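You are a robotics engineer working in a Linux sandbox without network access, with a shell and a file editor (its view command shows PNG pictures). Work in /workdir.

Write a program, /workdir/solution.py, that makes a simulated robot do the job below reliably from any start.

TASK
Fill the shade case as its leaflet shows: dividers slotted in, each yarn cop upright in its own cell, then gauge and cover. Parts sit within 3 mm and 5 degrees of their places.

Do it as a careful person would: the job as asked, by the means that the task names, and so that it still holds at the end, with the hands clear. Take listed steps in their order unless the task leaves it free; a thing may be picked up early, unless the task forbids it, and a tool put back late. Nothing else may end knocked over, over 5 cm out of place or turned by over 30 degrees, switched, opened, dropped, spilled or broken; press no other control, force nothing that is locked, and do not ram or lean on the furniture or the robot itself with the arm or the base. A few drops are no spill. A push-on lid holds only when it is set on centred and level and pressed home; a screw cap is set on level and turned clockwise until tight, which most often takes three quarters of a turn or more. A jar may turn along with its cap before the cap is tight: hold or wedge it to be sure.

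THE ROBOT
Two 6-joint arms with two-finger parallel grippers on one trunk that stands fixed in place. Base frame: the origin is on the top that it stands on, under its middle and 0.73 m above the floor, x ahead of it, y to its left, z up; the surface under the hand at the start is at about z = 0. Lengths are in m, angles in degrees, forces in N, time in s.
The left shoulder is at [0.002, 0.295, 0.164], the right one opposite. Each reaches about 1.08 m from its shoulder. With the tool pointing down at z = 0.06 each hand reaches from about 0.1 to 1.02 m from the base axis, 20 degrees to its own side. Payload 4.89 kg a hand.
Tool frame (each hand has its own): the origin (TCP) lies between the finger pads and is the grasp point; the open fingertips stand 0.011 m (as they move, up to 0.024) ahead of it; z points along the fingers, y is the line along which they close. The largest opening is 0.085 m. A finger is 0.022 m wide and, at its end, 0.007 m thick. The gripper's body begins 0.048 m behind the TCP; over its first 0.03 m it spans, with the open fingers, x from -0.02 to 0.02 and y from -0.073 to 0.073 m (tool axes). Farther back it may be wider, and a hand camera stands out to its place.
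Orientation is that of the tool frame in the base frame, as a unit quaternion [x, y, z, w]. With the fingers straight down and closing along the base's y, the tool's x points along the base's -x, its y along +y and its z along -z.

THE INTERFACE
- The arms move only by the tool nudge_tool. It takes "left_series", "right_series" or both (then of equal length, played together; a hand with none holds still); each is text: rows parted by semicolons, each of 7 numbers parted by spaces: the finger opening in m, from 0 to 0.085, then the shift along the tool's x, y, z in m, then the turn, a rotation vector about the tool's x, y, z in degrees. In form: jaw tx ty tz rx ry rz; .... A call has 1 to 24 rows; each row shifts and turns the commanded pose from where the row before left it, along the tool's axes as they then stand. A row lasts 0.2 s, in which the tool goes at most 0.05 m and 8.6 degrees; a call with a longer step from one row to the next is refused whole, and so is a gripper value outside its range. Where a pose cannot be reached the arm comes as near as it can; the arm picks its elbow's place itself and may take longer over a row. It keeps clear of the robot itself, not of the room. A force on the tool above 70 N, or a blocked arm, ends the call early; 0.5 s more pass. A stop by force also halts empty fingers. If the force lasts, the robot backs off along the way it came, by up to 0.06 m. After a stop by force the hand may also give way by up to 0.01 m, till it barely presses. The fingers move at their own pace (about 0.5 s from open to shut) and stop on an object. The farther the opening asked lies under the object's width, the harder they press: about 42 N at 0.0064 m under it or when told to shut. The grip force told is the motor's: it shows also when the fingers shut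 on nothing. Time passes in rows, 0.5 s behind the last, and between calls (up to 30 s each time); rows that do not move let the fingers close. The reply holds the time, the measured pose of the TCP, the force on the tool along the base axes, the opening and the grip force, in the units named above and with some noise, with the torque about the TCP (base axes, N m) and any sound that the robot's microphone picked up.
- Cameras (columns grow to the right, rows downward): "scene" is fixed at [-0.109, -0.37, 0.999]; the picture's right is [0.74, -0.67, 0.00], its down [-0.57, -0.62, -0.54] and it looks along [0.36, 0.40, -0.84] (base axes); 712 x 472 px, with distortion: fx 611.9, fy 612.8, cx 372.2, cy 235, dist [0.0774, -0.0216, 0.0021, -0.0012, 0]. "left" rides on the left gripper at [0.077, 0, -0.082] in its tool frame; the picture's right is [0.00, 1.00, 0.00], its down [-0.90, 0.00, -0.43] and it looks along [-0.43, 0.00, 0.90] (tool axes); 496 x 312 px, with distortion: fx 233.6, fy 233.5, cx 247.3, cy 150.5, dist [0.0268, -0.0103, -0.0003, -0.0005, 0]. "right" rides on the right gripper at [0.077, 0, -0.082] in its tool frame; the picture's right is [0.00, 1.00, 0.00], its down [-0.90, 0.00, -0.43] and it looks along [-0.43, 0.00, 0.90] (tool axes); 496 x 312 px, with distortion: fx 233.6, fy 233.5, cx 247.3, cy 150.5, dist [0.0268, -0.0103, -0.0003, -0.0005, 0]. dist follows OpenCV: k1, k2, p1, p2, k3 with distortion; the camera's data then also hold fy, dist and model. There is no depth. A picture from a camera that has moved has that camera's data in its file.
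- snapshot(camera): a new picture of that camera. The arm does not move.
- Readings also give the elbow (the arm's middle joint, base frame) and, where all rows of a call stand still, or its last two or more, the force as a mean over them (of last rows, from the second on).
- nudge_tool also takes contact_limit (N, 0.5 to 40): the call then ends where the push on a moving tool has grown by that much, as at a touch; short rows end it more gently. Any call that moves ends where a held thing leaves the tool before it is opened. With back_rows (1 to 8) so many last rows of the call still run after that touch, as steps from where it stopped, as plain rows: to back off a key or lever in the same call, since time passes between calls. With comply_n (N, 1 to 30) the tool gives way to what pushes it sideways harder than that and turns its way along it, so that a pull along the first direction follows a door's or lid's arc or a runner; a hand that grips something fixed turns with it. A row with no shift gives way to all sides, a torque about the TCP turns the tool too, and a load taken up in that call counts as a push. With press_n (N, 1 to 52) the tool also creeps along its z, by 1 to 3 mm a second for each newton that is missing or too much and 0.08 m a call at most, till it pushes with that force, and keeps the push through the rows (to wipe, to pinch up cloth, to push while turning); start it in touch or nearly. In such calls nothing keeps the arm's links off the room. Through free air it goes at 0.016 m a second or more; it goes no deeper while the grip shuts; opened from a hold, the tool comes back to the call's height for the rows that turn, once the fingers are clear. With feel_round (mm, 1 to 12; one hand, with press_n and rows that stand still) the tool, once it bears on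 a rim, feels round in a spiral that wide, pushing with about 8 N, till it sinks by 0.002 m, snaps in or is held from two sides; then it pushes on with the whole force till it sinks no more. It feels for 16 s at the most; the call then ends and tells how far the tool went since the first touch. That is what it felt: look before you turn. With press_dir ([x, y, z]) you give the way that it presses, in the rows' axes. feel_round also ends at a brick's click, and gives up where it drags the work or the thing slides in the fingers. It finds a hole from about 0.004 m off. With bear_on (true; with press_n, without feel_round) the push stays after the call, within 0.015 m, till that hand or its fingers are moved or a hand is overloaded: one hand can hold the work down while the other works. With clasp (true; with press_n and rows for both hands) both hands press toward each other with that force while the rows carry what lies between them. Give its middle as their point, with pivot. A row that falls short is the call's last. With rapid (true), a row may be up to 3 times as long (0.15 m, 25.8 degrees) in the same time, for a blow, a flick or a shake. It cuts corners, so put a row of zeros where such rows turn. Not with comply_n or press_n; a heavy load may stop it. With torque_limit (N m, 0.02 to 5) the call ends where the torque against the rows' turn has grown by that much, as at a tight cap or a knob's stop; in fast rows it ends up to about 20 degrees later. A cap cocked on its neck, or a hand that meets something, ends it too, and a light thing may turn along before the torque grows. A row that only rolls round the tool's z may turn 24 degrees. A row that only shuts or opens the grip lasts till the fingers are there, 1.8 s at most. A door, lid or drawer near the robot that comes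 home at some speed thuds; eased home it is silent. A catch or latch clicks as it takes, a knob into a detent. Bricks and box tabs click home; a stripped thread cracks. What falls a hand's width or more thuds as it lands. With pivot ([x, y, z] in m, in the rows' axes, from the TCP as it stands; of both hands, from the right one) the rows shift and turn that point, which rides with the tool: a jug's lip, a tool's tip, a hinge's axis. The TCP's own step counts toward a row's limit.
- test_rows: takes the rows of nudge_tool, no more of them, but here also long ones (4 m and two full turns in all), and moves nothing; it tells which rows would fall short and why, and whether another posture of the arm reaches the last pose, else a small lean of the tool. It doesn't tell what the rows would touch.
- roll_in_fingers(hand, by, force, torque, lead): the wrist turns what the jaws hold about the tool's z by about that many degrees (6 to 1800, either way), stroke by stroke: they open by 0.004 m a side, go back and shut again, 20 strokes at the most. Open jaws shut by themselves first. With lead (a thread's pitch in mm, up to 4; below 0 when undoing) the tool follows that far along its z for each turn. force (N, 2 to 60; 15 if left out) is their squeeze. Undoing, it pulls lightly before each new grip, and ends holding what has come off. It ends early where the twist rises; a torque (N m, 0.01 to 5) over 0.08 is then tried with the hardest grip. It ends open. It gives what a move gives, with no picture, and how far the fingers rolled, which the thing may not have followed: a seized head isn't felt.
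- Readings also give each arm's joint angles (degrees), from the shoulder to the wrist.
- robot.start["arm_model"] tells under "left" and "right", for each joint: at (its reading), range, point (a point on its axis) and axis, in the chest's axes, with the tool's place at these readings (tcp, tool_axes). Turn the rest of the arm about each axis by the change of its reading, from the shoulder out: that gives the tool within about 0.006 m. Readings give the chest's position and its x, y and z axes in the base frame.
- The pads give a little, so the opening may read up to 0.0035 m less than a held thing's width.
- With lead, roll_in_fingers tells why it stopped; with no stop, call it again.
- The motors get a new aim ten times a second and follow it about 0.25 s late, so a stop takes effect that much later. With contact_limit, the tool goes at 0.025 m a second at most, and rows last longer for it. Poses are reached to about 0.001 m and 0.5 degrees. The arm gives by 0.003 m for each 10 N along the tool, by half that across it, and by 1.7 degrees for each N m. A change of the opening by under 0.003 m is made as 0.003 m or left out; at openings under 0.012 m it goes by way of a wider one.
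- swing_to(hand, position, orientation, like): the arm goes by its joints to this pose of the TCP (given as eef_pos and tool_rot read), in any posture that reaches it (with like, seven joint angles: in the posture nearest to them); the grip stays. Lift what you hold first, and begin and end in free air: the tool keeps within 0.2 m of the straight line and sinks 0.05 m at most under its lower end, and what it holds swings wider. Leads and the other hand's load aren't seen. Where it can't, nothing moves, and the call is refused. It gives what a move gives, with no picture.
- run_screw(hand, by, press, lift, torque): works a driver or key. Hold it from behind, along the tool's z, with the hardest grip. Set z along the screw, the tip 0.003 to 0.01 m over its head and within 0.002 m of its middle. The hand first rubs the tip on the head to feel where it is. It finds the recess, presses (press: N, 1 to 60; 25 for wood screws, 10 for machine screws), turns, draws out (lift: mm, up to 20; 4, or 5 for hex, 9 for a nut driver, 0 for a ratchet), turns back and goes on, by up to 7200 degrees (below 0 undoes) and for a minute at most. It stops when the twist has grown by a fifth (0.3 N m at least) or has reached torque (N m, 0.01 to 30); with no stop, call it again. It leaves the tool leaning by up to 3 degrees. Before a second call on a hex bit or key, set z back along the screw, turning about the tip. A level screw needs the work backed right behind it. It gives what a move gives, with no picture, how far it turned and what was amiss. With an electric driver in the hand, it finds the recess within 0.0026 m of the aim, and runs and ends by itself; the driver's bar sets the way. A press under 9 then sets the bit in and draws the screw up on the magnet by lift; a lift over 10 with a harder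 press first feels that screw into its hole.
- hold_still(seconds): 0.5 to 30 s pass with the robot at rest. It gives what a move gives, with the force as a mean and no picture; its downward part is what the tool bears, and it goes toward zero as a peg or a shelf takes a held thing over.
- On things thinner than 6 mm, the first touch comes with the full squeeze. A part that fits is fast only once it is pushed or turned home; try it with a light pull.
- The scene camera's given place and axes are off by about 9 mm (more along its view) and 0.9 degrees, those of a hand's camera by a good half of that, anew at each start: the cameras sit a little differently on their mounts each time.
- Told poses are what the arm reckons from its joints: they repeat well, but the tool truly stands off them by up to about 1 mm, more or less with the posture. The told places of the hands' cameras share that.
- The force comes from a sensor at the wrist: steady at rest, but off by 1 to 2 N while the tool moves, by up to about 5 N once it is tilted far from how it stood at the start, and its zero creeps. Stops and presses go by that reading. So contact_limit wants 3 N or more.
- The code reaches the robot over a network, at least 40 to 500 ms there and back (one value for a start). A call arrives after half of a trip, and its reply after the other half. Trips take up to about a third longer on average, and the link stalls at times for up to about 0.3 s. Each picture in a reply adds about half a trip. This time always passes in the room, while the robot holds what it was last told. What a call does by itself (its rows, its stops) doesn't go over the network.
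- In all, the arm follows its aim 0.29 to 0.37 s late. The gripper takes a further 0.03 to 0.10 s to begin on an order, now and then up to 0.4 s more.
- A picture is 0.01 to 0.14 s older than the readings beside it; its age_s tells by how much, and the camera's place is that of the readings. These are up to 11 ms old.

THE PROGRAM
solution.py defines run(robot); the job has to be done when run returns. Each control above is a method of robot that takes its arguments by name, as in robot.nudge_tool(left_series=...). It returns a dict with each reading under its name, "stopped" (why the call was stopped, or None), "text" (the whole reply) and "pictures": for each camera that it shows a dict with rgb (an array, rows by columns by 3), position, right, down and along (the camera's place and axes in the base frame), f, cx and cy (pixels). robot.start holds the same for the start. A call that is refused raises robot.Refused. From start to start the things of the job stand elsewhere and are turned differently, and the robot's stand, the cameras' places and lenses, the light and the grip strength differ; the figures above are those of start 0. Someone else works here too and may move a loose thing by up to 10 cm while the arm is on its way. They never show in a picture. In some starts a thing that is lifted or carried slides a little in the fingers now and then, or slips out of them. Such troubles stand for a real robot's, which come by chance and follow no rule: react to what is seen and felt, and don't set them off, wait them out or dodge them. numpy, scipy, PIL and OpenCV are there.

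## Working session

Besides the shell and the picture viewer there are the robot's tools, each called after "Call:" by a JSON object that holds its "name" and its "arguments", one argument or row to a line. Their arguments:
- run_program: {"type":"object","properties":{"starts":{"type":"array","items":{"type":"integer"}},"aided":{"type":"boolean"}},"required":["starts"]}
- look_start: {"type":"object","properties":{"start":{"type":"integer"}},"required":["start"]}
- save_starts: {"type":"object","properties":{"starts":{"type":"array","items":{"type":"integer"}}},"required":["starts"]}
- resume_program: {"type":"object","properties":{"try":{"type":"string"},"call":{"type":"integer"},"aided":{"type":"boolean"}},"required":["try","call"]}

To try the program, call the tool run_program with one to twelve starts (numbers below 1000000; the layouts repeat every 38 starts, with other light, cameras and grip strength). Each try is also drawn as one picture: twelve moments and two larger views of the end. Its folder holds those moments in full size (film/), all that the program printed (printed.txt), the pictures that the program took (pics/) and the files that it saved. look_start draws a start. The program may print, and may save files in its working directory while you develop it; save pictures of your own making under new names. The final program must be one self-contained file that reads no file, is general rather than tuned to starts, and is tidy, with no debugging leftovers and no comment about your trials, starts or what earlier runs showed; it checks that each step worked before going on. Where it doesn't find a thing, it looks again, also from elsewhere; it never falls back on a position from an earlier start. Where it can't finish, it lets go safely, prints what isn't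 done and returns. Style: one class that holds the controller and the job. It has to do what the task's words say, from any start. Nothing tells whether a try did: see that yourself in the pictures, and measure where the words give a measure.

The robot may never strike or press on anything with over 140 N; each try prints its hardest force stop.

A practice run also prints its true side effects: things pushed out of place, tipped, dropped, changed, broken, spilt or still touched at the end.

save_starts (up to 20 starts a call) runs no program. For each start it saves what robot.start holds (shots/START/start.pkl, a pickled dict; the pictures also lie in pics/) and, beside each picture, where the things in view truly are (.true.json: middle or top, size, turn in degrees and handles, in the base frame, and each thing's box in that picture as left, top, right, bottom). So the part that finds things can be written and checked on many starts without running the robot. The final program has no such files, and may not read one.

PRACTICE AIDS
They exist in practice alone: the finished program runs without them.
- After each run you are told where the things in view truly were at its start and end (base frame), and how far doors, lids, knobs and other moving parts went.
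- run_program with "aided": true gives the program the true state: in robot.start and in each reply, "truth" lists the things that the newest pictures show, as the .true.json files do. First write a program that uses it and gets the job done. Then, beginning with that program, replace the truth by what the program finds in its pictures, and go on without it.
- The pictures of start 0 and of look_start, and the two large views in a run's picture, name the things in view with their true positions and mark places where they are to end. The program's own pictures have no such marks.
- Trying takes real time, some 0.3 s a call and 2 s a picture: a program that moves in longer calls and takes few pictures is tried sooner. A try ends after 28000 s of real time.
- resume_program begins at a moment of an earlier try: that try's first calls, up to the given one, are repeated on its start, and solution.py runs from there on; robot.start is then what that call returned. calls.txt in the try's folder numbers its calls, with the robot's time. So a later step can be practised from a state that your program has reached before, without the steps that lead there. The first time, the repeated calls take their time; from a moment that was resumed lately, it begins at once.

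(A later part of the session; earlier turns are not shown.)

```bash
cd /workdir; cat src/80_job.py
```

```text
    # ------------------------------------------------------------ picking and placing

    def holding(self, hand):
        """Tells whether the hand still has its part; if not, the part's place is no longer known."""
        part = self.held[hand]
        if part:
            width = WIDTH[part.kind] + wider(part.kind, part.grip)
            if abs(self.opening(hand) - width + 0.001) > (0.002 if width < 0.01 else 0.0038):
                part.last = frame((self.measured(hand) @ part.grip)[:3, 3], part.last[:3, :3])
                self.held[hand] = None
        return self.held[hand] is not None

    def pick(self, part, plans):
        """Takes a part by the first of the plans that can be reached and lifts it clear; returns the hand that has it."""
        def way():
            return way_in(part.kind, part.pose @ plan.turned, part.pose @ plan.turned @ inverse(plan.grip))

        for plan in plans:
            extra = wider(part.kind, plan.grip)
            self.jaw[plan.hand] = TAKE[part.kind] + extra
            if self.go(plan.hand, way()[0], plan.rest):
                break
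            part.failures[plan.hand] += 0.25
        else:
            return None
        hand, expected = plan.hand, part.pose
        view = self.snap(hand)
        if not self.confirm([view], part):
            part.pose = None
        self.check_around(view, expected[:3, 3])
        if any(other.pose is None for other in self.parts) or not close(expected, part.pose, 0.005, 12):
            return None
        hover, _, _, grasp, _, clear = way()
        if not (self.position(hand, hover) and self.straight(hand, grasp, contact_limit=5)):
            self.straight(hand, hover)
            part.pose = None
            part.failures[hand] += 0.5
            return None
        if extra and not self.straight(hand, grasp @ frame(0.006 * Z), 0.002, contact_limit=3):
            advance = fingertips(WIDTH[part.kind] + extra) - fingertips(self.jaw[hand])
            self.straight(hand, self.aim[hand] @ frame((0.001 - advance) * Z), still=2)
        self.set_jaw(hand, 0 if part.kind in PLATES else WIDTH[part.kind] - 0.0075)
        shift, rotation = difference(self.measured(hand), grasp)
        part.grip = frame(shift * [1, 0, 1], turn(Y, rotation[1])) @ plan.grip
        if extra and 0.001 < self.opening(hand) < 0.008:
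            self.stand_up(hand)
        if part.racked and part.kind in PLATES and not part.fallen:
            self.racks += rack(part.kind, part.pose)
        part.pose, part.racked, part.fallen, part.done = None, False, False, False
        self.held[hand], self.trued = part, False
        if self.holding(hand) and self.straight(hand, frame(0.012 * Z) @ grasp, 0.004):
            self.straight(hand, clear, 0.015)
        if not self.holding(hand):
            part.failures[hand] += 0.5 * (extra > 0)
            self.set_jaw(hand, TAKE[part.kind] + extra)
            self.straight(hand, clear)
        return hand if self.holding(hand) else None

    def stand_up(self, hand):
        """Stands a leaning plate, which has rolled up between the fingers, on its edge."""
        tips = self.aim[hand] @ frame(fingertips(0) * Z)
        upright = turn(unit(np.cross(Z, tips[:3, 1])), np.degrees(np.arcsin(tips[2, 1]))) @ tips[:3, :3]
        above = frame(tips[:3, 3] + 0.003 * Z, upright) @ frame(-fingertips(0) * Z)
        self.straight(hand, above, 0.002)
        self.straight(hand, frame(-0.01 * Z) @ above, 0.002, contact_limit=3)

    def hand_over(self, giver, part):
        """Passes a plate to the other hand, which holds it such that it can be slotted in; returns the hand that has it then."""
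        taker, held_as = other_hand(giver), grips(part.kind)[0]
        costs = self.take_overs(taker, part, part.grip[None])[0]
        options = ((grip, pose) for grip in held_as[np.argsort(costs)[:min(np.isfinite(costs).sum(), 3)]]
                   for pose in self.meetings({giver: part.grip, taker: grip}))
        for grip, pose in options:
            grasp, away, self.jaw[taker] = pose @ inverse(grip), frame(-0.07 * Z), TAKE_OVER
            if not (self.holding(giver) and self.go(giver, pose @ inverse(part.grip), None) and self.holding(giver)
                    and self.travel(taker, joints_for(taker, grasp @ away))):
                continue
            if self.straight(taker, grasp, contact_limit=4):
                self.set_jaw(taker, 0)
                if self.opening(taker) > 0.002:
                    self.set_jaw(giver, TAKE[part.kind] + wider(part.kind, part.grip))
                    part.grip, self.held[giver], self.held[taker] = grip, None, part
                    self.straight(giver, self.aim[giver] @ away, 0.015)
                    self.level(taker, part)
                    return taker if self.holding(taker) else None
                self.set_jaw(taker, TAKE_OVER)
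            self.straight(taker, grasp @ away)
            break
        self.carry(giver, part, self.ranked(giver, part, "back", frame(0.02 * Z) @ part.last[None], 0))
        part.failures[giver] += 0.5
        self.let_down(giver)
        return None

    @staticmethod
    def measure_grip(view, part):
        """Measures how a part sits in the fingers; tells whether that is about as it was thought to."""
        def measure(x=0, z=0, angle=0):
            slid = view.tool @ frame((x, 0, z + 0.012), turn(Y, angle)) @ frame(-0.012 * Z) @ part.grip
            return fit_part([view], part, slid, spread, axes=view.tool[:3, :3], rounds=((6, 4), (0, 3), (0, 2)))

        def merit(fit):
            return (fit.tried > 15) * fit.share - np.linalg.norm(difference(expected, fit.pose), axis=1) @ (25, 0.012)

        spread = {"cop": [0.002, 0.0005, 0.001, 0.003, 0.03, 0.003],
                  "cover": [0.001, 0.001, 0.001, 0.01, 0.02, 0.02]}.get(part.kind, [0.002, 0.0005, 0.0003, 0.002, 0.002, 0.005])
        expected, fit = view.tool @ part.grip, measure()
        if part.kind == "cop" and fit.share < 0.8:
            fit = max((measure(*slide) for slide in grid([0, -0.007, 0.007], [0, 0.006, 0.012], [0, -20, 20])), key=merit)
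        if fit.tried > 15 and fit.share > 0.45:
            part.grip = inverse(view.tool) @ fit.pose
        return close(expected, view.tool @ part.grip, 0.004, 4)

    def carry(self, hand, part, plans):
        """Takes the held part over the first of the planned places that can be reached, and returns that plan."""
        for plan in plans:
            above = way_out(part.kind, plan.target, plan.target @ inverse(part.grip))[0]
            if self.holding(hand) and self.go(hand, above, plan.rest):
                return plan if self.holding(hand) else None
        return None

    def put(self, hand, part, home):
        """Sets the held part down: at its place if that can be done with this grip, or else somewhere handier."""
        misses = 0
        for attempt in range(10):
            plan = self.carry(hand, part, self.plan_put(hand, part, home and misses < 2 and attempt < 5))
            view = self.snap(hand) if plan else None
            if not self.holding(hand):
                return
            if not (plan and self.measure_grip(view, part)):
                continue
            target = plan.target
            if plan.to == "home":
                seen = self.case_in([view], shapes(part.kind, view.tool @ part.grip))
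                target = between(self.case, seen, [0.5])[0] @ inverse(self.case) @ target
            way = way_out(part.kind, target, target @ inverse(part.grip))
            if plan.to != "home" or part.kind == "cop":
                down = self.set_down(hand, way)
            else:
                down = self.seat_cover(hand, way) if part.kind == "cover" else self.slot_in(hand, part, target)
            if self.holding(hand) and (down or plan.to != "home"):
                self.release(hand, part, way)
                if part.kind == "cop":
                    part.done = plan.to == "home"
                elif plan.to == "home":
                    self.verify(part)
                elif part.kind in PLATES:
                    part.pose = None
                return
            misses += 1
            self.straight(hand, frame((way[0] - self.aim[hand])[2, 3] * Z) @ self.aim[hand], 0.006)
            if part.kind in PLATES and self.holding(hand):
                self.level(hand, part)
            if not self.holding(hand):
                return
        raise Unfinished(f"the {part.name} could not be set down")

    def set_down(self, hand, way):
        """Lowers a part until it touches; tells whether that was at the expected height."""
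        if self.position(hand, way[0]):
            self.straight(hand, frame(-0.005 * Z) @ way[2], contact_limit=4)
        return self.measured(hand)[2, 3] - way[2][2, 3] < 0.006

    def seat_cover(self, hand, way):
        """Lowers the cover, and each time that it lands on the case's rim a little further to the side that bears."""
        for step in (0.0013, 0.0013, 0.001, 0.001, 0.0013, 0.0008, 0.0008):
            if self.set_down(hand, way) or not self.holding(hand):
                return True
            landed, loads = self.aim[hand], []
            for height in (-0.0015, 0.004):
                self.straight(hand, frame(height * Z) @ landed, 0.002, still=3)
                loads.append(self.wrench(hand))
            way = frame(step * unit(np.cross(Z, (loads[0] - loads[1])[3:]))) @ way
        return False

    def release(self, hand, part, way):
        """Lets go of a part that has been set down and draws the hand back."""
        part.pose = part.last = self.measured(hand) @ part.grip
        if part.kind == "cop":
            part.pose = part.last = settled("cop", self.case, part.pose)
        self.held[hand] = None
        self.set_jaw(hand, RELEASE[part.kind])
        shift = frame((self.aim[hand] - way[2])[:3, 3])
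        for pose, step in zip(way[3:], (0.007, 0.015, 0.025)):
            self.straight(hand, shift @ pose, step)

    def level(self, hand, part):
        """Presses the lower edge of a divider or the gauge on the case's front wall, which squares it in the fingers."""
        place = frame((GAUGE_SLOT - 0.004, 0.068 * (part.kind == "gauge"), RIM + SIZE[part.kind][2] / 2), turn(Z, 90))
        plan = self.carry(hand, part, self.ranked(hand, part, "wall", self.case @ place @ np.array([np.eye(4), HALF_TURN]), 0))
        if plan:
            tool = plan.target @ inverse(part.grip)
            self.straight(hand, frame(-0.008 * Z) @ tool, contact_limit=14)
            part.grip = inverse(frame((self.measured(hand) - tool)[2, 3] * Z) @ tool) @ plan.target
            self.straight(hand, way_out(part.kind, plan.target, tool)[0], 0.015)

    def wrench(self, hand):
        return np.r_[self.state.get(hand + "_mean force", self.state[hand + "_wrist_force"]), self.state[hand + "_wrist_torque"]]

    def slot_in(self, hand, part, target):
        """Feels a divider or the gauge into its grooves, first the end under the camera; tells whether it went home.

        The place of its lower edge is told by five lengths from the grooves' mouth: along it, the two ends sideways
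        and the two ends' heights. The loads on it are told in the same way.
        """
        length, _, height = SIZE[part.kind]
        depth = RIM - target[2, 3] + height / 2
        lower_edge = frame(-height / 2 * Z) @ (np.eye(4) if part.grip[0, 0] > 0 else HALF_TURN)
        mouth = frame(depth * Z) @ target @ lower_edge
        to_pose = np.array([[1, 0, 0, 0, 0], [0, 0.5, 0.5, 0, 0], [0, 0, 0, 0.5, 0.5], [0, 0, 0, 0, 0],
                            [0, 0, 0, -1 / length, 1 / length], [0, 1 / length, -1 / length, 0, 0]])

        def tool(place):
            return mouth @ nudged(to_pose @ place) @ inverse(part.grip @ lower_edge)

        def move(place, step=0.002):
            self.straight(hand, tool(place), step / 2, still=2)
            force, torque = (self.wrench(hand) - unloaded).reshape(2, 3)
            torque = torque + np.cross((self.measured(hand) - mouth)[:3, 3], force)
            return np.r_[force @ mouth[:3, :3], torque @ mouth[:3, :3]] @ to_pose

        def give_way(load):
            place[:3] += np.array([0.00015, 0.0003, 0.0003]) * (load[:3] - np.clip(load[:3], [-1.2, -0.6, -0.6], [1.2, 0.6, 0.6]))

        def lower(end):
            swings, load = [0.0015, -0.0015, 0.0025, -0.0025, 0.0035, -0.0035, 0.005, -0.005], np.zeros(5)
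            while load[3:].sum() > 2.2 or place[3 + end] > -0.0039:
                if load[3:].sum() <= 2.2:
                    place[3 + end:] -= 0.0013 if place[3 + end] < 0.002 else place[3 + end]
                elif swings and self.holding(hand):
                    place[1 + end] = swings.pop(0)
                    load = move(place, 0.001)
                else:
                    return False
                give_way(load)
                load = move(place)
            return True

        def push_on():
            while place[0] < 0.008 and move(place)[0] > -2.5:
                place[0] += 0.0011

        def find_groove():
            for swing in (0.0025, 0.004, 0.006):
                push_on()
                plus, minus = (move(np.r_[place[0], side, place[2:]], 0.001)[1:3].sum() for side in (swing, -swing))
                if minus - plus > 6:
                    place[1] = swing * np.clip((minus + plus) / (minus - plus), -1, 1)
                    return True
            return False

        place = np.array([-0.006, 0, 0, 0.003, 0.015])
        if not (self.straight(hand, frame(0.01 * Z) @ tool(place), 0.015)
                and self.straight(hand, tool(place), contact_limit=4) and self.position(hand, tool(place))):
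            return False
        self.send(hand, self.aim[hand][None], still=2)
        unloaded = self.wrench(hand)
        if not lower(0):
            return False
        place[0] += 0.003
        if part.kind != "gauge" and not find_groove():
            return False
        push_on()
        place[0] -= 0.0008
        if not lower(1):
            return False
        wiggles, load = 0, np.zeros(5)
        while self.holding(hand) and wiggles < 8:
            reached = mouth[2, 3] - (self.measured(hand) @ part.grip @ lower_edge)[2, 3]
            push = load[3:].sum()
            if push > 5 and reached > depth - 0.003:
                return True
            if push > 5:
                wiggles += 1
                circle = (0.0008 + 0.0002 * wiggles) * (turn(Z, np.arange(0, 720, 60)) @ X)
                self.send(hand, np.array([tool(place + (x, y, y * (-1) ** (wiggles // 3), 0, 0)) for x, y, _ in circle]))
            elif place[3:].mean() < -depth - 0.008:
                return False
            else:
                place[3:] = place[3:].mean() - 0.003
            give_way(load)
            load = move(place)
        return False

    # ------------------------------------------------------------ the job

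    def make_room(self, part):
        """Moves aside the nearest of the parts that may be in the way of taking this one; tells whether there was one."""
        from_case = ("cop", "gauge") if part.fallen or self.over_case(part) else ()
        others = [other for other in self.parts
                  if other is not part and other.kind in (from_case if other.done else ("cop", "cover"))]
        gaps = [distance_to(shapes(other.kind, other.pose), apply(part.pose, hull(part.kind)[:, :3])).min() for other in others]
        for index in np.argsort(gaps + self.random.uniform(0, 0.01, len(gaps))):
            plans = self.plan(others[index], False) if gaps[index] < 0.08 else []
            if plans:
                hand = self.pick(others[index], plans)
                if hand:
                    self.put(hand, others[index], False)
                return True
        return False

    def advance(self, part):
        """Takes a part once and brings it to its place, or nearer to being placed. A cover that fell on the case is set aside."""
        home, plans = part.kind != "cover" or self.trued, []
        while not plans:
            part.tries += 1
            if part.tries > 14:
                raise Unfinished(f"the {part.name} could not be brought to its place")
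            plans = self.plan(part, home)
            if not plans and not self.make_room(part):
                part.pose, part.tries = None, part.tries + 2
            self.find_missing()
        hand = self.pick(part, plans)
        if hand and part.kind in PLATES and not self.plan_put(hand, part, home):
            hand = self.hand_over(hand, part)
        if hand:
            self.put(hand, part, home)

    def pinch(self, part, goal, yaw):
        """Closes the fingers on a cop in its cell, which slides it to the goal that way; tells whether a cop was felt."""
        poses, held_as = goal @ frame(axes=turn(Z, yaw + np.array([0, 180]))), grips("cop")[0][0]
        for hand in HANDS:
            costs, rests = self.judge(hand, way_in("cop", poses, poses @ inverse(held_as)), TAKE["cop"], part)
            for index in np.argsort(costs):
                hover, _, _, grasp, _, _ = way_in("cop", poses[index], poses[index] @ inverse(held_as))
                self.jaw[hand] = TAKE["cop"]
                if np.isfinite(costs[index]) and self.go(hand, hover, rests[index]):
                    felt = False
                    if self.straight(hand, grasp, contact_limit=5) and self.position(hand, grasp):
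                        self.set_jaw(hand, WIDTH["cop"] - 0.006)
                        felt = self.opening(hand) > WIDTH["cop"] - 0.003
                        self.set_jaw(hand, TAKE["cop"])
                    self.straight(hand, hover, 0.015)
                    return felt
        return False

    def true_up(self):
        """Measures the cops in the case and slides those that are off to the middles of their cells, until none is."""
        cops, felt = [part for part in self.parts if part.kind == "cop"], set()
        for _ in range(5):
            offsets, pinched = self.measure_cops(), set()
            off = [part for part in cops if part.done and (
                part.name not in felt if offsets[part.name] is None else np.linalg.norm(offsets[part.name]) > 0.0018)]
            for yaw in (45, 135):
                for part in off:
                    offset = offsets[part.name]
                    beyond = -0.5 * offset if offset is not None and part.name in felt else np.zeros(3)
                    if (offset is None or abs(offset @ turn(Z, yaw) @ Y) > 0.0008) and self.pinch(
                            part, frame(beyond) @ self.case @ part.home, yaw):
                        pinched.add(part.name)
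            felt |= pinched
            for part in cops:
                if not part.done or (offsets[part.name] is None and part.name not in felt):
                    part.done, part.pose = False, None
            self.trued = all(part.done for part in cops)
            if not (pinched and self.trued):
                break
        if off and self.trued:
            print("May stand a little off the middle of its cell: " + ", ".join(part.name for part in off) + ".")

    def let_down(self, hand):
        """Lowers whatever a hand holds onto what is under it, and lets go."""
        if self.holding(hand):
            above, part, self.held[hand] = self.aim[hand], self.held[hand], None
            self.straight(hand, frame(-0.4 * Z) @ above, contact_limit=4)
            part.last = self.measured(hand) @ part.grip
            self.set_jaw(hand, RELEASE[part.kind] + wider(part.kind, part.grip))
            self.straight(hand, above, 0.01)

    def over_case(self, part):
        return np.abs(apply(inverse(self.case), apply(part.pose, hull(part.kind)[:, :3]))[:, :2]).max(1).min() < 0.11

    def run(self):
        try:
            self.calibrate()
            self.survey()
            while part := next((part for part in self.parts if not part.done), None):
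                if part.kind in ("gauge", "cover") and not (self.trued or self.over_case(part)):
                    self.true_up()
                else:
                    self.advance(part)
                self.find_missing()
        except (Unfinished, self.robot.Refused) as reason:
            print(f"Stopped: {reason}.")
        for hand in HANDS:
            self.let_down(hand)
            self.park(hand)
        undone = [part.name for part in self.parts if not part.done]
        print("Not done: " + ", ".join(undone) + "." if undone else "The case is filled and covered.")


def run(robot):
    ShadeCaseJob(robot).run()
```

```bash
cd /workdir; dev/pd -c "
from PIL import Image
n=['589_left','597_right','599_right','603_left','612_right','614_right','616_right','618_right','625_right']
W=Image.new('RGB',(496*3,312*3))
for i,k in enumerate(n):
    W.paste(Image.open(f'/workdir/runs/032_start104/pics/{k}.png'),(496*(i%3),312*(i//3)))
W.save('/workdir/dev/v/t.png')
"; cat src/60_plan.py src/45_grips.py
```

```text
    # ------------------------------------------------------------ planning

    def judge(self, hand, ways, opening, part, held_as=None):
        """What it costs to run the tool along each of the ways (inf if it cannot), and where the other arm waits then."""
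        shape, ways = ways.shape[:-3], ways.reshape((-1,) + ways.shape[-3:])
        joints = joints_for(hand, ways)
        costs, rests = np.full(len(ways), np.inf), np.zeros(len(ways), int)
        with np.errstate(invalid="ignore"):
            usable = np.flatnonzero(np.abs(np.diff(joints, axis=1)).max((1, 2)) < 0.9)
        solids, spheres, other = self.solids(part), hand_spheres(opening), other_hand(hand)
        room, swept = np.ones(len(usable)), np.zeros((len(usable), 0, 4))
        for step in np.argsort(ways[:, :, 2, 3].sum(0)):
            moving, margin = self.clearance(hand, joints[usable, step], spheres, solids)
            if held_as is not None and step > 3:
                load = apply(ways[usable, step] @ held_as.reshape(-1, 4, 4)[usable], hull(part.kind)[:, :3])
                margin = np.minimum(margin, distance_to(solids[2:], load).min(1) + 0.006)
            kept = margin > 0.0015
            usable, room = usable[kept], np.minimum(room, margin)[kept]
            swept = np.concatenate([swept[kept], moving[kept]], 1)
        for rank, rest in enumerate(self.rests(other)):
            apart = gap_between(swept, self.other_arm(hand, RESTS[rest])) - 0.012
            cost = 250 * np.maximum(0.009 - np.minimum(room, apart), 0) + 0.3 * (rank > 0) \
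                + 0.1 * np.abs(joints[usable, 0] - self.joints(hand)).max(1) + 3 * np.maximum(joints[usable, 0, 0] - 1.4, 0)
            better = (apart > 0) & (cost < costs[usable])
            costs[usable[better]], rests[usable[better]] = cost[better], rest
            usable, room, swept = (values[apart < 0.009] for values in (usable, room, swept))
        barred = np.linalg.norm(wrist_of(ways)[:, :, None] - self.barred[hand], axis=-1).min((1, 2))
        return (costs + 60 * np.maximum(0.1 - barred, 0)).reshape(shape), rests.reshape(shape)

    def takes(self, hand, part, poses, held_as):
        """What it costs to take a part that is at each of the poses with each of the grips, and the other arm's rest."""
        tools = poses @ inverse(held_as)
        costs, rests = np.full(tools.shape[:-2], np.inf), np.zeros(tools.shape[:-2], int)
        steep = (-tools[..., 2, 2] > 0.45) & (np.abs(tools[..., 2, 1]) < 0.55)
        opening = TAKE[part.kind] + wider(part.kind, held_as)
        poses, held_as = (np.broadcast_to(values, tools.shape)[steep] for values in (poses, held_as))
        costs[steep], rests[steep] = self.judge(hand, way_in(part.kind, poses, tools[steep]), opening, part, held_as)
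        return costs + 3 * np.abs(tools[..., 2, 1]), rests

    def puts(self, hand, part, poses, held_as):
        """What it costs to set a part down at each of the poses with each of the grips, and the other arm's rest."""
        tools, opening = poses @ inverse(held_as), RELEASE[part.kind] + wider(part.kind, held_as)
        return self.judge(hand, way_out(part.kind, np.broadcast_to(poses, tools.shape), tools), opening, part)

    def destinations(self, part, home):
        """Lists of poses that a part may be taken to, the best list first, with the costs of the single poses."""
        if part.kind == "cop":
            if home:
                yield "home", self.case @ part.home @ alike("cop"), np.zeros(len(alike("cop")))
            yield from self.bench_places(part)
        elif not home:
            yield self.spare_places(part)
        else:
            poses = self.case @ part.home @ np.array([np.eye(4), HALF_TURN])
            yield "home", poses, 2.0 * (poses[:, :3, 0] @ part.last[:3, 0] < 0)

    def bench_places(self, part):
        """Free places on the bench to stand a cop on, then to lay it on such that it can be taken on from there."""
        spots = apply(self.case, grid(np.arange(-0.14, 0.18, 0.02), np.arange(-0.39, 0.4, 0.02), [0.022]))
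        free = distance_to(self.solids(part)[2:], spots)
        reach, moved = (np.linalg.norm(spots[:, :2] - point[:2], axis=1) for point in (ARM_BASE, part.last[:, 3]))
        costs = 2.5 + moved + 2 * (moved < 0.1) - 20 * np.minimum(free, 0.1) + self.random.uniform(0, 0.2, len(spots))
        chosen = []
        for index in np.argsort(costs):
            if (free[index] > 0.045 and 0.3 < reach[index] < 0.85
                    and all(np.linalg.norm(spots[index] - spots[k]) > 0.07 for k in chosen)):
                chosen.append(index)
        if not chosen:
            return
        places = np.array([(*spots[index, :2], yaw, 0) for index in chosen[:8] for yaw in range(0, 360, 30)])
        costs = np.repeat(costs[chosen[:8]], 12)
        yield "stand", resting("cop", self.case, places), costs + 3
        poses = resting("cop", self.case, places + (0, 0, 0, 90))[:, None] @ alike("cop")[[6, 18]]
        held_as = grips("cop")[0]
        onward = held_as[(-held_as[:, 2, 2] > 0.5) & (-held_as[:, 2, 2] < 0.8)][:, None, None]
        further = np.min([self.takes(hand, part, poses, onward)[0].min((0, 2)) for hand in HANDS], 0)
        yield "lay", poses.reshape(-1, 4, 4), np.repeat(costs + np.minimum(further, 6) + 4, 2)

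    def spare_places(self, part):
        """Places on the mat where the cover or a plate stands well clear of everything."""
        places = grid(np.arange(-0.06, 0.3, 0.02), np.arange(-0.38, 0.39, 0.02), np.arange(0, 360, 15))
        poses = self.case @ frame(np.c_[places[:, :2], np.full(len(places), MAT + SIZE[part.kind][2] / 2)], turn(Z, places[:, 2]))
        loose = [other.pose[:3, 3] for other in self.parts if other.pose is not None and other is not part]
        room = np.minimum(distance_to(self.solids(part)[2:], apply(poses, hull(part.kind)[::4, :3])).min(1) + 0.02,
                          distance_to(shapes(part.kind, np.eye(4)), apply(inverse(poses), np.array(loose))).min(1))
        shift, rotation = (np.linalg.norm(values, axis=1) for values in difference(part.last, poses))
        costs = np.where(room > 0.035, 60 * np.maximum(0.06 - room, 0) + 5 * shift + rotation / 90, np.inf)
        return "stand", poses[np.argsort(costs)[:30]], np.sort(costs)[:30]

    def variety(self, part, count):
        """Random costs that bring other grips forward once taking a part has failed."""
        return self.random.uniform(0, 0.5 * sum(part.failures.values()), count)

    def plan(self, part, home=True):
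        """Ways to take a part such that it can be set down at its place or else somewhere handier, the best first."""
        held_as, dislike = grips(part.kind)
        dislike = dislike + self.variety(part, len(dislike))
        takes, plans = {}, []
        for name, targets, target_costs in self.destinations(part, home):
            for hand in HANDS:
                handicap = 0.7 * (hand == "left") + 1.5 * part.failures[hand]
                if hand not in takes:
                    takes[hand] = self.takes(hand, part, part.pose @ alike(part.kind), held_as[:, None])
                costs, rests = takes[hand]
                least = costs.min(1) + dislike + handicap
                for grip in np.argsort(least):
                    if least[grip] + target_costs.min() >= min([plan.cost + 1 for plan in plans] + [99]):
                        break
                    put = (target_costs + self.puts(hand, part, targets, held_as[grip])[0]).min()
                    plans += [Record(cost=costs[grip, way] + dislike[grip] + handicap + put, hand=hand, to=name,
                                     grip=held_as[grip], turned=alike(part.kind)[way], rest=rests[grip, way])
                              for way in np.argsort(costs[grip])[:2]]
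            if min([plan.cost for plan in plans] + [99]) < 5:
                break
        if part.fallen and part.kind in PLATES and min([plan.cost for plan in plans] + [99]) > 7:
            plans += self.plan_passing(part)
        return sorted((plan for plan in plans if np.isfinite(plan.cost)), key=lambda plan: plan.cost)[:8]

    def take_overs(self, hand, part, giving):
        """What it costs a hand to take a plate over from the other's grips, with each of its usual ones, and slot it in."""
        held_as, dislike = grips(part.kind)
        homes = self.case @ part.home @ np.array([np.eye(4), HALF_TURN])
        onward = dislike + self.puts(hand, part, homes, held_as[:, None])[0].min(1)
        giver = carried(inverse(giving), hand_spheres(TAKE[part.kind] + wider(part.kind, giving)))
        apart = gap_between(giver[:, None], carried(inverse(held_as), hand_spheres(TAKE_OVER)))
        return np.where(apart > 0.011, onward + 200 * np.maximum(0.018 - apart, 0), np.inf)

    def plan_passing(self, part):
        """Ways to take a fallen plate such that the other hand can take it over."""
        plans = []
        for held_as, dislike in other_grips(part.kind):
            for hand in HANDS:
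                costs, rests = self.takes(hand, part, part.pose, held_as)
                costs += dislike + 1.5 * part.failures[hand] + self.variety(part, len(costs))
                usable = np.flatnonzero(np.isfinite(costs))
                if len(usable):
                    costs[usable] += self.take_overs(other_hand(hand), part, held_as[usable]).min(1) + 0.7 * (hand == "right") + 5
                plans += [Record(cost=costs[k], hand=hand, to="pass", grip=held_as[k], turned=np.eye(4), rest=rests[k])
                          for k in np.argsort(costs)[:4]]
        return plans

    def meetings(self, held_as):
        """Poses in the air, the best first, at which a plate can be held with each hand's grip, and each hand can draw back."""
        poses = frame(self.random.uniform((0.25, -0.25, 0.2), (0.55, 0.25, 0.45), (4000, 3)),
                      Rotation.from_quat(self.random.normal(size=(4000, 4))).as_matrix())
        drawn_back = frame(np.outer([0, -0.07], Z))
        joints = np.array([joints_for(hand, (poses @ inverse(held_as[hand]))[:, None] @ drawn_back) for hand in HANDS])
        costs = np.abs(joints[:, :, 0] - RESTS[0]).max(-1).sum(0) + 2 * np.abs(np.diff(joints, axis=2)).max((0, 2, 3))
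        order = np.argsort(costs)[:min(np.isfinite(costs).sum(), 150)]
        (right, right_room), (left, left_room) = (
            self.clearance(hand, angles[order].reshape(-1, 6), hand_spheres(OPEN), self.solids())
            for hand, angles in zip(HANDS, joints))
        room = np.min([right_room, left_room, gap_between(right[:, :31], left) - 0.015, gap_between(right, left[:, :31]) - 0.015]
                      + [underside(arm) - CLEAR for arm in (right, left)], 0)
        return poses[order[room.reshape(-1, 2).min(1) > 0.015]][:3]

    def ranked(self, hand, part, name, poses, costs):
        """The best of the poses to set the held part down at, as plans."""
        more, rests = self.puts(hand, part, poses, part.grip)
        costs = costs + more
        return [Record(cost=costs[k], to=name, target=poses[k], rest=rests[k])
                for k in np.argsort(costs)[:5] if np.isfinite(costs[k])]

    def plan_put(self, hand, part, home):
        """Places to set the held part down at, the best first."""
        plans = []
        for destination in self.destinations(part, home):
            plans += self.ranked(hand, part, *destination)
            if any(plan.cost < 4 for plan in plans):
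                break
        return sorted(plans, key=lambda plan: plan.cost)


# ---------------------------------------------------------------- holding

HALF_TURN = frame(axes=turn(Z, 180))
PLATES = ("long", "short", "gauge")
WIDTH = {"long": 0.004, "short": 0.004, "gauge": 0.005, "cop": 0.036, "cover": 0.0285}
TAKE = {"long": 0.02, "short": 0.02, "gauge": 0.017, "cop": 0.052, "cover": 0.05}
RELEASE = {"long": 0.014, "short": 0.014, "gauge": 0.0125, "cop": 0.044, "cover": 0.05}
TAKE_OVER = 0.03


def grips(kind):
    """The ways to hold a part, as its poses in the tool frame, and how much each is to be avoided."""
    def grip(ahead, lean, point, spin=0):
        return frame(ahead * Z, turn(Y, lean) @ turn(X, 180) @ turn(Z, spin)) @ frame(-np.array(point))

    if kind == "cop":
        ways = [(grip(0.014, lean, (0, 0, 0.0095)) if abs(lean) < 30 else grip(0.016, lean, (0, 0, 0.013)), abs(lean) / 40)
                for lean in (0, 12, -12, 25, -25, 40, -40, 55, -55, 70, -70, 80, -80, 95, -95, 110, -110, 125, -125)]
        ways += [(grip(0.016, lean, (0, 0, -0.021)), 4) for lean in (110, -110, 125, -125, 140, -140, 155, -155)]
    elif kind == "cover":
        ways = [(grip(0, 0, (0, 0, 0.054), spin), 0.3 * (spin != 90)) for spin in range(0, 180, 30)]
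    else:
        best, others = {"long": (0.025, (-0.035, -0.025, 0, 0.035)), "short": (0, (-0.008, 0.008, 0.048)),
                        "gauge": (0, (-0.012, 0.012, -0.024, 0.024))}[kind]
        height = SIZE[kind][2] / 2 - 0.006 + 0.002 * (kind == "gauge")
        ways = [(grip(0.016, lean, (x, 0, height)), 40 * abs(x - best) + abs(lean) / 10)
                for x in (best, *others) for lean in (0, 15, -15, 30, -30)]
    if kind != "cop":
        ways += [(held_as @ HALF_TURN, dislike) for held_as, dislike in ways]
    return np.array([way[0] for way in ways]), np.array([way[1] for way in ways])


def other_grips(kind):
    """All the other ways to hold a plate that has fallen, as for grips, in groups of one width."""
    for width in (size for size in SIZE[kind] if size < OPEN):
        held_as, dislike = [], []
        for axes in Rotation.create_group("O").as_matrix():
            length, across, depth = np.abs(axes @ SIZE[kind])
            if np.isclose(across, width) and length > 0.02:
                x, lean, skew = grid(np.linspace(-1, 1, 7) * (length / 2 - 0.011), np.arange(-40, 41, 20),
                                     np.arange(-30, 31, 15) if width > 0.01 else [0]).T
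                reach = min(depth / 2, 0.014) + width / 2 * np.sin(np.radians(abs(skew))) - 0.011 * np.tan(np.radians(abs(lean)))
                held_as += list(frame((fingertips(width) - reach)[:, None] * Z, turn(Y, lean) @ turn(X, skew))
                                @ frame(depth / 2 * Z - x[:, None] * X, axes))
                dislike += list(abs(lean) / 15 + abs(skew) / 10 + 5 * abs(x))
        held_as, dislike = np.array(held_as), np.array(dislike)
        fits = gap_between(carried(held_as, hull(kind)), hand_spheres(width + TAKE[kind] - WIDTH[kind])) > 0
        yield held_as[fits], dislike[fits]


def wider(kind, held_as):
    """By how much a plate is wider between the fingers, with such grips, than it is between its faces."""
    return SIZE[kind][np.abs(held_as.reshape(-1, 4, 4)[0, 1, :3]).argmax()] - WIDTH[kind] if kind in PLATES else 0.0


def alike(kind):
    """The turns about its own axis that make no difference to a part."""
    return frame(axes=turn(Z, np.arange(0, 360, 15 if kind == "cop" else 360)))


def shapes(kind, pose, shrink=0.0):
    """The solids that make up a part."""
    if kind == "cover":
        return [solid(pose @ frame(-0.014 * Z), (*SIZE[kind][:2], 0.078)), solid(pose, (0.025, 0.025, SIZE[kind][2]), True)]
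    return [solid(pose, np.subtract(SIZE[kind], shrink * (kind == "cop")), kind == "cop")]


def rack(kind, pose):
    """The solids that a plate stands in at the start."""
    foot = frame((*pose[:2, 3], MAT + 0.0065), pose[:3, :3])
    if kind == "gauge":
        return [solid(foot, (0.083, 0.022, 0.014))]
    return [solid(foot @ frame(share * SIZE[kind][0] * X), (0.009, 0.019, 0.013)) for share in (-0.36, 0.36)]


def underside(spheres):
    """The height of the lowest point of spheres."""
    return (spheres[..., 2] - spheres[..., 3]).min(-1)


def lowest(poses, spheres):
    """The same for spheres that ride on poses."""
    return underside(carried(poses, spheres))


def way_in(kind, poses, tools):
    """For parts at poses and the tool poses that grip them: the way in along the fingers, then up until all is clear."""
    low = lowest(tools, hand_spheres(TAKE[kind]))
    hover = np.maximum((CLEAR - low) / np.maximum(-tools[..., 2, 2], 0.45), 0.05)[..., None]
    rise = np.maximum(CLEAR - np.minimum(lowest(poses, hull(kind)), low), 0.02)[..., None]
    return np.stack([tools @ frame(-share * hover * Z) for share in (1, 0.5, 0.2, 0)]
                    + [frame(share * rise * Z) @ tools for share in (0.3, 1)], -3)


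def way_out(kind, poses, tools):
    """For parts set down at poses by the tool: the way down from where they are clear, and the empty hand's way back."""
    fingers = hand_spheres(RELEASE[kind])
    back = tools @ frame(-0.045 * Z)
    rise = np.maximum(CLEAR - np.minimum(lowest(poses, hull(kind)), lowest(tools, fingers)), 0.02)[..., None]
    return np.stack([frame(rise * Z) @ tools, frame(0.3 * rise * Z) @ tools, tools, tools @ frame(-0.02 * Z), back,
                     frame(np.maximum(CLEAR + 0.01 - lowest(back, fingers), 0)[..., None] * Z) @ back], -3)


def settled(kind, case, pose):
    """The pose at rest on the bench that is meant by a measured one, if there is one near it."""
    lean = np.degrees(np.arccos(np.clip(pose[2, 2], -1, 1)))
    level = np.cross(Z, pose[:3, 2]) if lean > 45 else pose[:3, 0]
    rest = resting(kind, case, [(*pose[:2, 3], np.degrees(np.arctan2(level[1], level[0])), 90 * (lean > 45))])[0]
    return rest if abs(lean - 90 * (lean > 45)) < 5 and abs(rest[2, 3] - pose[2, 3]) < 0.004 else pose


def parts_in_order():
    """The parts in the leaflet's order, each with its place in the case's frame."""
    def part(name, kind, x, y, yaw, colour):
        home = frame((x, y, (GAUGE_FLOOR if kind == "gauge" else CASE_FLOOR) + SIZE[kind][2] / 2), turn(Z, yaw))
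        return Record(name=name, kind=kind, colour=colour, home=home, pose=None, last=None, grip=None, done=False,
                      racked=True, fallen=False, tries=0, failures=dict.fromkeys(HANDS, 0))

    return ([part(f"{where} long divider", "long", x, 0, 90, "wood") for where, x in (("back", 0.025), ("front", -0.025))]
            + [part(f"{where} short divider", "short", 0, y, 0, "wood")
               for where, y in (("left", 0.05), ("middle", 0), ("right", -0.05))]
            + [part(f"{colour} cop", "cop", x, y, 0, colour) for colour, (x, y) in zip(YARNS, grid(ROWS, COLUMNS))]
            + [part("gauge", "gauge", GAUGE_SLOT, 0, 90, "brass"), part("cover", "cover", -0.008, 0, 90, "frame")])
```

View /workdir/dev/v/t.png

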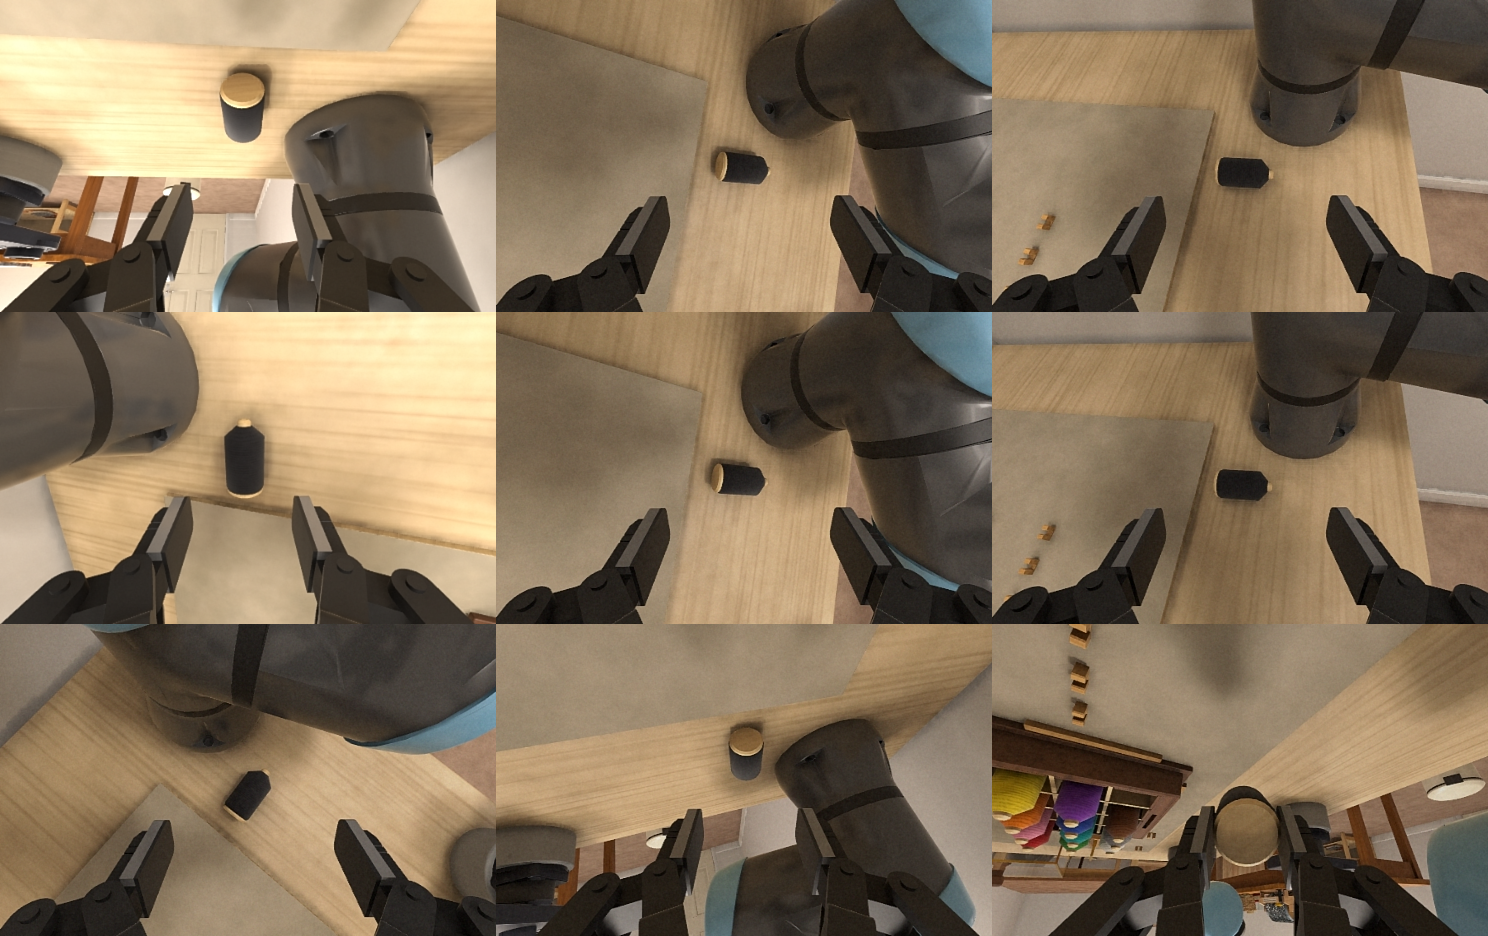

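```bash
cd /workdir; cp solution.py /workdir/dev/final_032.py; cat dev/tail.py; cat dev/build.sh; cd dev && ./build.sh; cd ..; ls runs/032_start100/film; dev/pd -c "
from PIL import Image
import glob
W=Image.new('RGB',(4*480,3*330))
for i,s in enumerate(range(100,112)):
    f=sorted(glob.glob(f'/workdir/runs/032_start{s}/film/*'))
    print(s,f[-2:],Image.open(f[-1]).size)
"
```

```text
# ======================= dev only
import pickle, time, functools, os, traceback
np.set_printoptions(suppress=True, precision=1, linewidth=220)
_LOG = open('log.txt', 'w')
def log(*a): print(*a, file=_LOG, flush=True)
_fit_part = fit_part
LASTFIT = [None]
def fit_part(*a, **k):
    LASTFIT[0] = _fit_part(*a, **k); return LASTFIT[0]
FALLS = []; _fit_fallen = fit_fallen; _rwu = right_way_up
def fit_fallen(*a):
    r = _fit_fallen(*a); FALLS.append(f'm{r[0].mark:.2f}'); return r
def right_way_up(*a):
    r = _rwu(*a); FALLS.append(f'c{r[1]:.2f}'); return r
def _lean(g): return np.degrees(np.arctan2(g[0, 2], -g[2, 2]))
class Spy:
    def __init__(s, robot): s.r = robot; s.Refused = robot.Refused; s.start = robot.start; s.n = 0; s.truth = []; s.clock = 0
    def __getattr__(s, name):
        def call(**k):
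            s.n += 1
            try: r = getattr(s.r, name)(**k)
            except s.r.Refused as e: log('   REFUSED', str(e)[:200]); raise
            s.clock = r.get('clock', s.clock)
            if name == 'snapshot': s.truth = r.get('truth', [])
            t = r['text']
            if r['stopped'] and 'changed by as much' not in r['stopped']: log('   STOP', s.n, r['stopped'][:200])
            for line in t.split('\n'):
                if 'sound' in line.lower() or 'thud' in line.lower() or 'click' in line.lower(): log('   SOUND', s.n, line[:150])
            return r
        return call
class Dev(ShadeCaseJob):
    nview = 0; verbose = False
    def T(s): return f'[{s.robot.n} {s.robot.clock:.0f}s]'
    def err(s, part, pose):
        key = {'cop': f'{part.colour} yarn', 'long': 'long div', 'short': 'short div', 'gauge': 'gauge', 'cover': 'cover'}[part.kind]
        c = [t for t in s.robot.truth if key in t['name']]
        if not c or pose is None: return ''
        t = min(c, key=lambda t: np.linalg.norm(pose[:3, 3] - t['centre']))
        return f"err{(pose[:3, 3] - t['centre']) * 1e3} tilt{t['tilt']}/{np.degrees(np.arccos(np.clip(pose[2, 2], -1, 1))):.0f}"
    def F(s): f = LASTFIT[0]; return f'sh{f.share:.2f}/{f.tried}'
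    def snap(s, hand):
        v = super().snap(hand); s.nview += 1; v.n = s.nview
        d = {k: getattr(v, k) for k in ('rgb', 'told', 'tool', 'focal', 'centre', 'dist', 'robot', 'pose', 'n')}
        d.update(hand=hand, case=s.case, truth=s.robot.truth, parts=[vars(p).copy() for p in s.parts], racks=[vars(r) for r in s.racks], held=s.held[hand] and s.held[hand].name)
        pickle.dump(d, open(f'v{s.nview:03d}.pkl', 'wb')); return v
    def calibrate(s):
        super().calibrate(); log(s.T(), 'case', s.case[:3, 3] * 1e3, f'{np.degrees(s.case[1, 0]):.2f}', [np.r_[s.mount[h][:3, 3] * 1e3] for h in HANDS])
    def identify(s, views, area, *a):
        m = [p for p in s.parts if p.pose is None]; t = time.process_time(); super().identify(views, area, *a)
        log(s.T(), f'identify v{views[0].n}-{views[-1].n} cpu{time.process_time() - t:.0f}', 'missing:', [p.name for p in m if p.pose is None],
            *([f'{p.name} {p.pose[:3, 3] * 1e3} z{p.pose[2, 2]:.2f}' for p in m if p.pose is not None] if len(m) < 6 else []))
    def plan(s, part, home=True):
        t = time.process_time(); p = super().plan(part, home)
        log(s.T(), 'PLAN', part.name, part.pose[:3, 3] * 1e3, [f'{q.hand} {q.to} {'w%.0f ' % (1e3 * wider(part.kind, q.grip)) * (q.to == 'pass')}lean{_lean(q.grip):.0f} cost{q.cost:.1f}' for q in p[:1]], f'cpu{time.process_time() - t:.1f}'); return p
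    def send(s, hand, poses, still=0, **o):
        r = super().send(hand, poses, still, **o)
        if not r:
            import sys; f = sys._getframe(1); names = []
            while f and len(names) < 4:
                if f.f_code.co_name not in names: names.append(f.f_code.co_name)
                f = f.f_back
            if not {'set_down', 'level', 'stand_up', 'let_down'} & set(names[:3]) and not (o.get('contact_limit') == 3 and 'pick' in names[:3]):
                log('   SHORT', '<'.join(names), (s.state['stopped'] or '')[:60], 'left', (poses[-1] - s.measured(hand))[:3, 3] * 1e3, 'q', np.degrees(s.joints(hand)).round(), 'F', s.state[hand + '_wrist_force'])
        return r
    def travel(s, hand, goal):
        r = super().travel(hand, goal)
        if not r: log('   travel failed', hand, s.T())
        return r
    def confirm(s, views, part):
        p = part.pose; r = super().confirm(views, part)
        log(f'   confirm v{views[-1].n}', part.name, bool(r), s.F(), 'moved', (LASTFIT[0].pose - p)[:3, 3] * 1e3, s.err(part, LASTFIT[0].pose)); return r
    def check_around(s, view, centre):
        b = [p for p in s.parts if p.pose is not None]; super().check_around(view, centre)
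        for p in b:
            if p.pose is None: log('   GONE', p.name)
    def pick(s, part, plan):
        r = super().pick(part, plan); log('   pick', r, r and f'w{s.opening(r) * 1e3:.1f} lean{_lean(part.grip):.0f}'); return r
    def measure_grip(s, view, part):
        g = part.grip; r = super().measure_grip(view, part); n = inverse(view.tool) @ LASTFIT[0].pose
        n = part.grip; log(f'   grip v{view.n}', bool(r), s.F(), (n - g)[:3, 3] * 1e3, f'{_lean(n) - _lean(g):.1f}', s.err(part, view.tool @ part.grip)); return r
    def set_down(s, hand, way):
        r = super().set_down(hand, way); log('   down', bool(r), (s.measured(hand) - way[2])[:3, 3] * 1e3); return r
    def slot_in(s, hand, part, target):
        n = s.robot.n; s.verbose = (part, target); r = super().slot_in(hand, part, target); s.verbose = False
        log('   slot', r, 'calls', s.robot.n - n, (s.measured(hand) @ part.grip - target)[:3, 3] * 1e3); return r
    def wrench(s, hand):
        w = super().wrench(hand)
        if s.verbose:
            import sys; L = sys._getframe(1).f_locals
            if 'place' in L and 'unloaded' in L and 'step' in L:
                f, t = (w - L['unloaded']).reshape(2, 3); m = L['mouth']; t = t + np.cross((s.measured(hand) - m)[:3, 3], f)
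                sh, ro = difference(m, s.measured(hand) @ s.verbose[0].grip @ frame(-SIZE[s.verbose[0].kind][2] / 2 * Z) @ (np.eye(4) if s.verbose[0].grip[0, 0] > 0 else HALF_TURN))
                log('      .', L['place'] * 1e3, 'is', np.linalg.pinv(L['to_pose']) @ np.r_[sh, np.radians(ro)] * 1e3, 'load', np.r_[f @ m[:3, :3], t @ m[:3, :3]] @ L['to_pose'])
        return w
    def verify(s, part):
        super().verify(part); p = LASTFIT[0].pose
        log(f'   verify v{s.nview}', part.name, bool(part.done), s.F(), (p - s.case @ part.home)[:3, 3] * 1e3, s.err(part, p))
    def measure_cops(s):
        c = s.case; o = super().measure_cops()
        log(s.T(), f'MEASURE v{s.nview} case', (s.case - c)[:2, 3] * 1e3, *[f'{k[:3]} ' + ('None' if v is None else f'{v[0] * 1e3:.1f},{v[1] * 1e3:.1f}') for k, v in o.items()]); return o
    def pinch(s, part, goal, yaw):
        r = super().pinch(part, goal, yaw); log('   pinch', part.name, yaw, bool(r)); return r
    def level(s, hand, part):
        g = part.grip; super().level(hand, part); log('   LEVEL', (part.grip - g)[:3, 3] * 1e3)
    def find_fallen(s, views, part, area):
        t = time.process_time(); super().find_fallen(views, part, area)
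        log(s.T(), f'FALLEN v{views[0].n}-{s.nview}', part.name, FALLS, None if part.pose is None else part.pose[:3, 3] * 1e3, s.err(part, part.pose), f'cpu{time.process_time() - t:.0f}'); FALLS.clear()
    def hand_over(s, giver, part):
        r = super().hand_over(giver, part); log(s.T(), 'HANDOVER', giver, r); return r
    def holding(s, hand):
        p = s.held[hand]; r = super().holding(hand)
        if p and not r: log(s.T(), 'LOST', p.name, f'w{s.opening(hand) * 1e3:.1f} at', p.last[:3, 3] * 1e3)
        return r
SAVED = None
MAKE = lambda robot: Dev(Spy(robot))
def run(robot):
    j = MAKE(robot)
    if SAVED:
        import base64; d = pickle.loads(base64.b64decode(SAVED)); j.case, j.mount, j.racks = d['case'], d['mount'], [Record(**r) for r in d['racks']]
        for p, q in zip(j.parts, d['parts']): p.__dict__.update({k: v for k, v in q.items() if k not in ('home', 'colour')})
        j.calibrate = j.survey = lambda: None
        for h in HANDS: j.jaw[h] = min(j.opening(h), OPEN)
        j.trued = d['skip']
    try: j.run()
    except Exception: log(traceback.format_exc()); print(traceback.format_exc()[-300:])
    if j.robot.truth and j.case is not None:
        T = {}
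        for t, off in (((-0.26, -0.13, 0.05), (0.05, 0, 0.17)), ((-0.2, -0.2, 0.05), (0.05, 0.04, 0.17)), ((0, 0, 0.05), (0, 0, 0.3))):
            j.look('right', j.case[:3, 3] + t, off) or j.look('left', j.case[:3, 3] + t, off)
            T.update({(t['name'], tuple(np.round(t['centre'], 2)) if 'div' in t['name'] else 0): t for t in j.robot.truth})
        j.park('right'); j.park('left')
        L = [t for t in T.values() if 'long div' in t['name']]; S = [t for t in T.values() if 'short div' in t['name']]
        if L and S:
            C = frame(np.mean([t['centre'] for t in L + S], 0) * [1, 1, 0], j.case[:3, :3]); out = []
            for p in j.parts:
                key = {'cop': f'{p.colour} yarn', 'long': 'long div', 'short': 'short div', 'gauge': 'gauge', 'cover': 'cover'}[p.kind]
                h = (C @ p.home)[:3, 3]; m = [t for t in T.values() if key in t['name']]
                t = min(m, key=lambda t: np.linalg.norm(h - t['centre'])) if m else None
                if t is None: out.append(p.name + ' unseen')
                elif p.kind in ('gauge', 'cover') or np.linalg.norm(h - t['centre']) > 0.0022 or t['tilt'] > 2:
                    out.append(f"{p.name} {(t['centre'] - h) * 1e3} tilt{t['tilt']} yaw{t['yaw']}")
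            log('AUDIT', [(t['centre'], t['yaw']) for t in T.values() if 'case' in t['name']], (j.case - C)[:3, 3] * 1e3, f'{np.degrees(j.case[1, 0]):.2f}', *out)
    log(j.T(), 'END', [p.name for p in j.parts if not p.done])
#!/bin/bash
cd /workdir; if [ "$1" = final ]; then cat src/*.py > solution.py; else cat src/*.py dev/tail.py $1 > solution.py; fi; python -c "import ast;ast.parse(open('solution.py').read())" && wc -l solution.py
2149 solution.py
00_0s.png
01_49s.png
02_114s.png
03_179s.png
04_250s.png
05_351s.png
06_547s.png
07_762s.png
08_945s.png
09_1105s.png
10_1365s.png
11_1585s.png
100 ['/workdir/runs/032_start100/film/10_1365s.png', '/workdir/runs/032_start100/film/11_1585s.png'] (640, 400)
101 ['/workdir/runs/032_start101/film/10_1350s.png', '/workdir/runs/032_start101/film/11_1619s.png'] (640, 400)
102 ['/workdir/runs/032_start102/film/10_1447s.png', '/workdir/runs/032_start102/film/11_1637s.png'] (640, 400)
103 ['/workdir/runs/032_start103/film/10_1219s.png', '/workdir/runs/032_start103/film/11_1391s.png'] (640, 400)
104 ['/workdir/runs/032_start104/film/10_1165s.png', '/workdir/runs/032_start104/film/11_1298s.png'] (640, 400)
105 ['/workdir/runs/032_start105/film/10_1180s.png', '/workdir/runs/032_start105/film/11_1342s.png'] (640, 400)
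106 ['/workdir/runs/032_start106/film/10_1296s.png', '/workdir/runs/032_start106/film/11_1494s.png'] (640, 400)
107 ['/workdir/runs/032_start107/film/10_1197s.png', '/workdir/runs/032_start107/film/11_1344s.png'] (640, 400)
108 ['/workdir/runs/032_start108/film/10_1200s.png', '/workdir/runs/032_start108/film/11_1355s.png'] (640, 400)
109 ['/workdir/runs/032_start109/film/10_1225s.png', '/workdir/runs/032_start109/film/11_1375s.png'] (640, 400)
110 ['/workdir/runs/032_start110/film/10_1318s.png', '/workdir/runs/032_start110/film/11_1468s.png'] (640, 400)
111 ['/workdir/runs/032_start111/film/10_1236s.png', '/workdir/runs/032_start111/film/11_1426s.png'] (640, 400)
```

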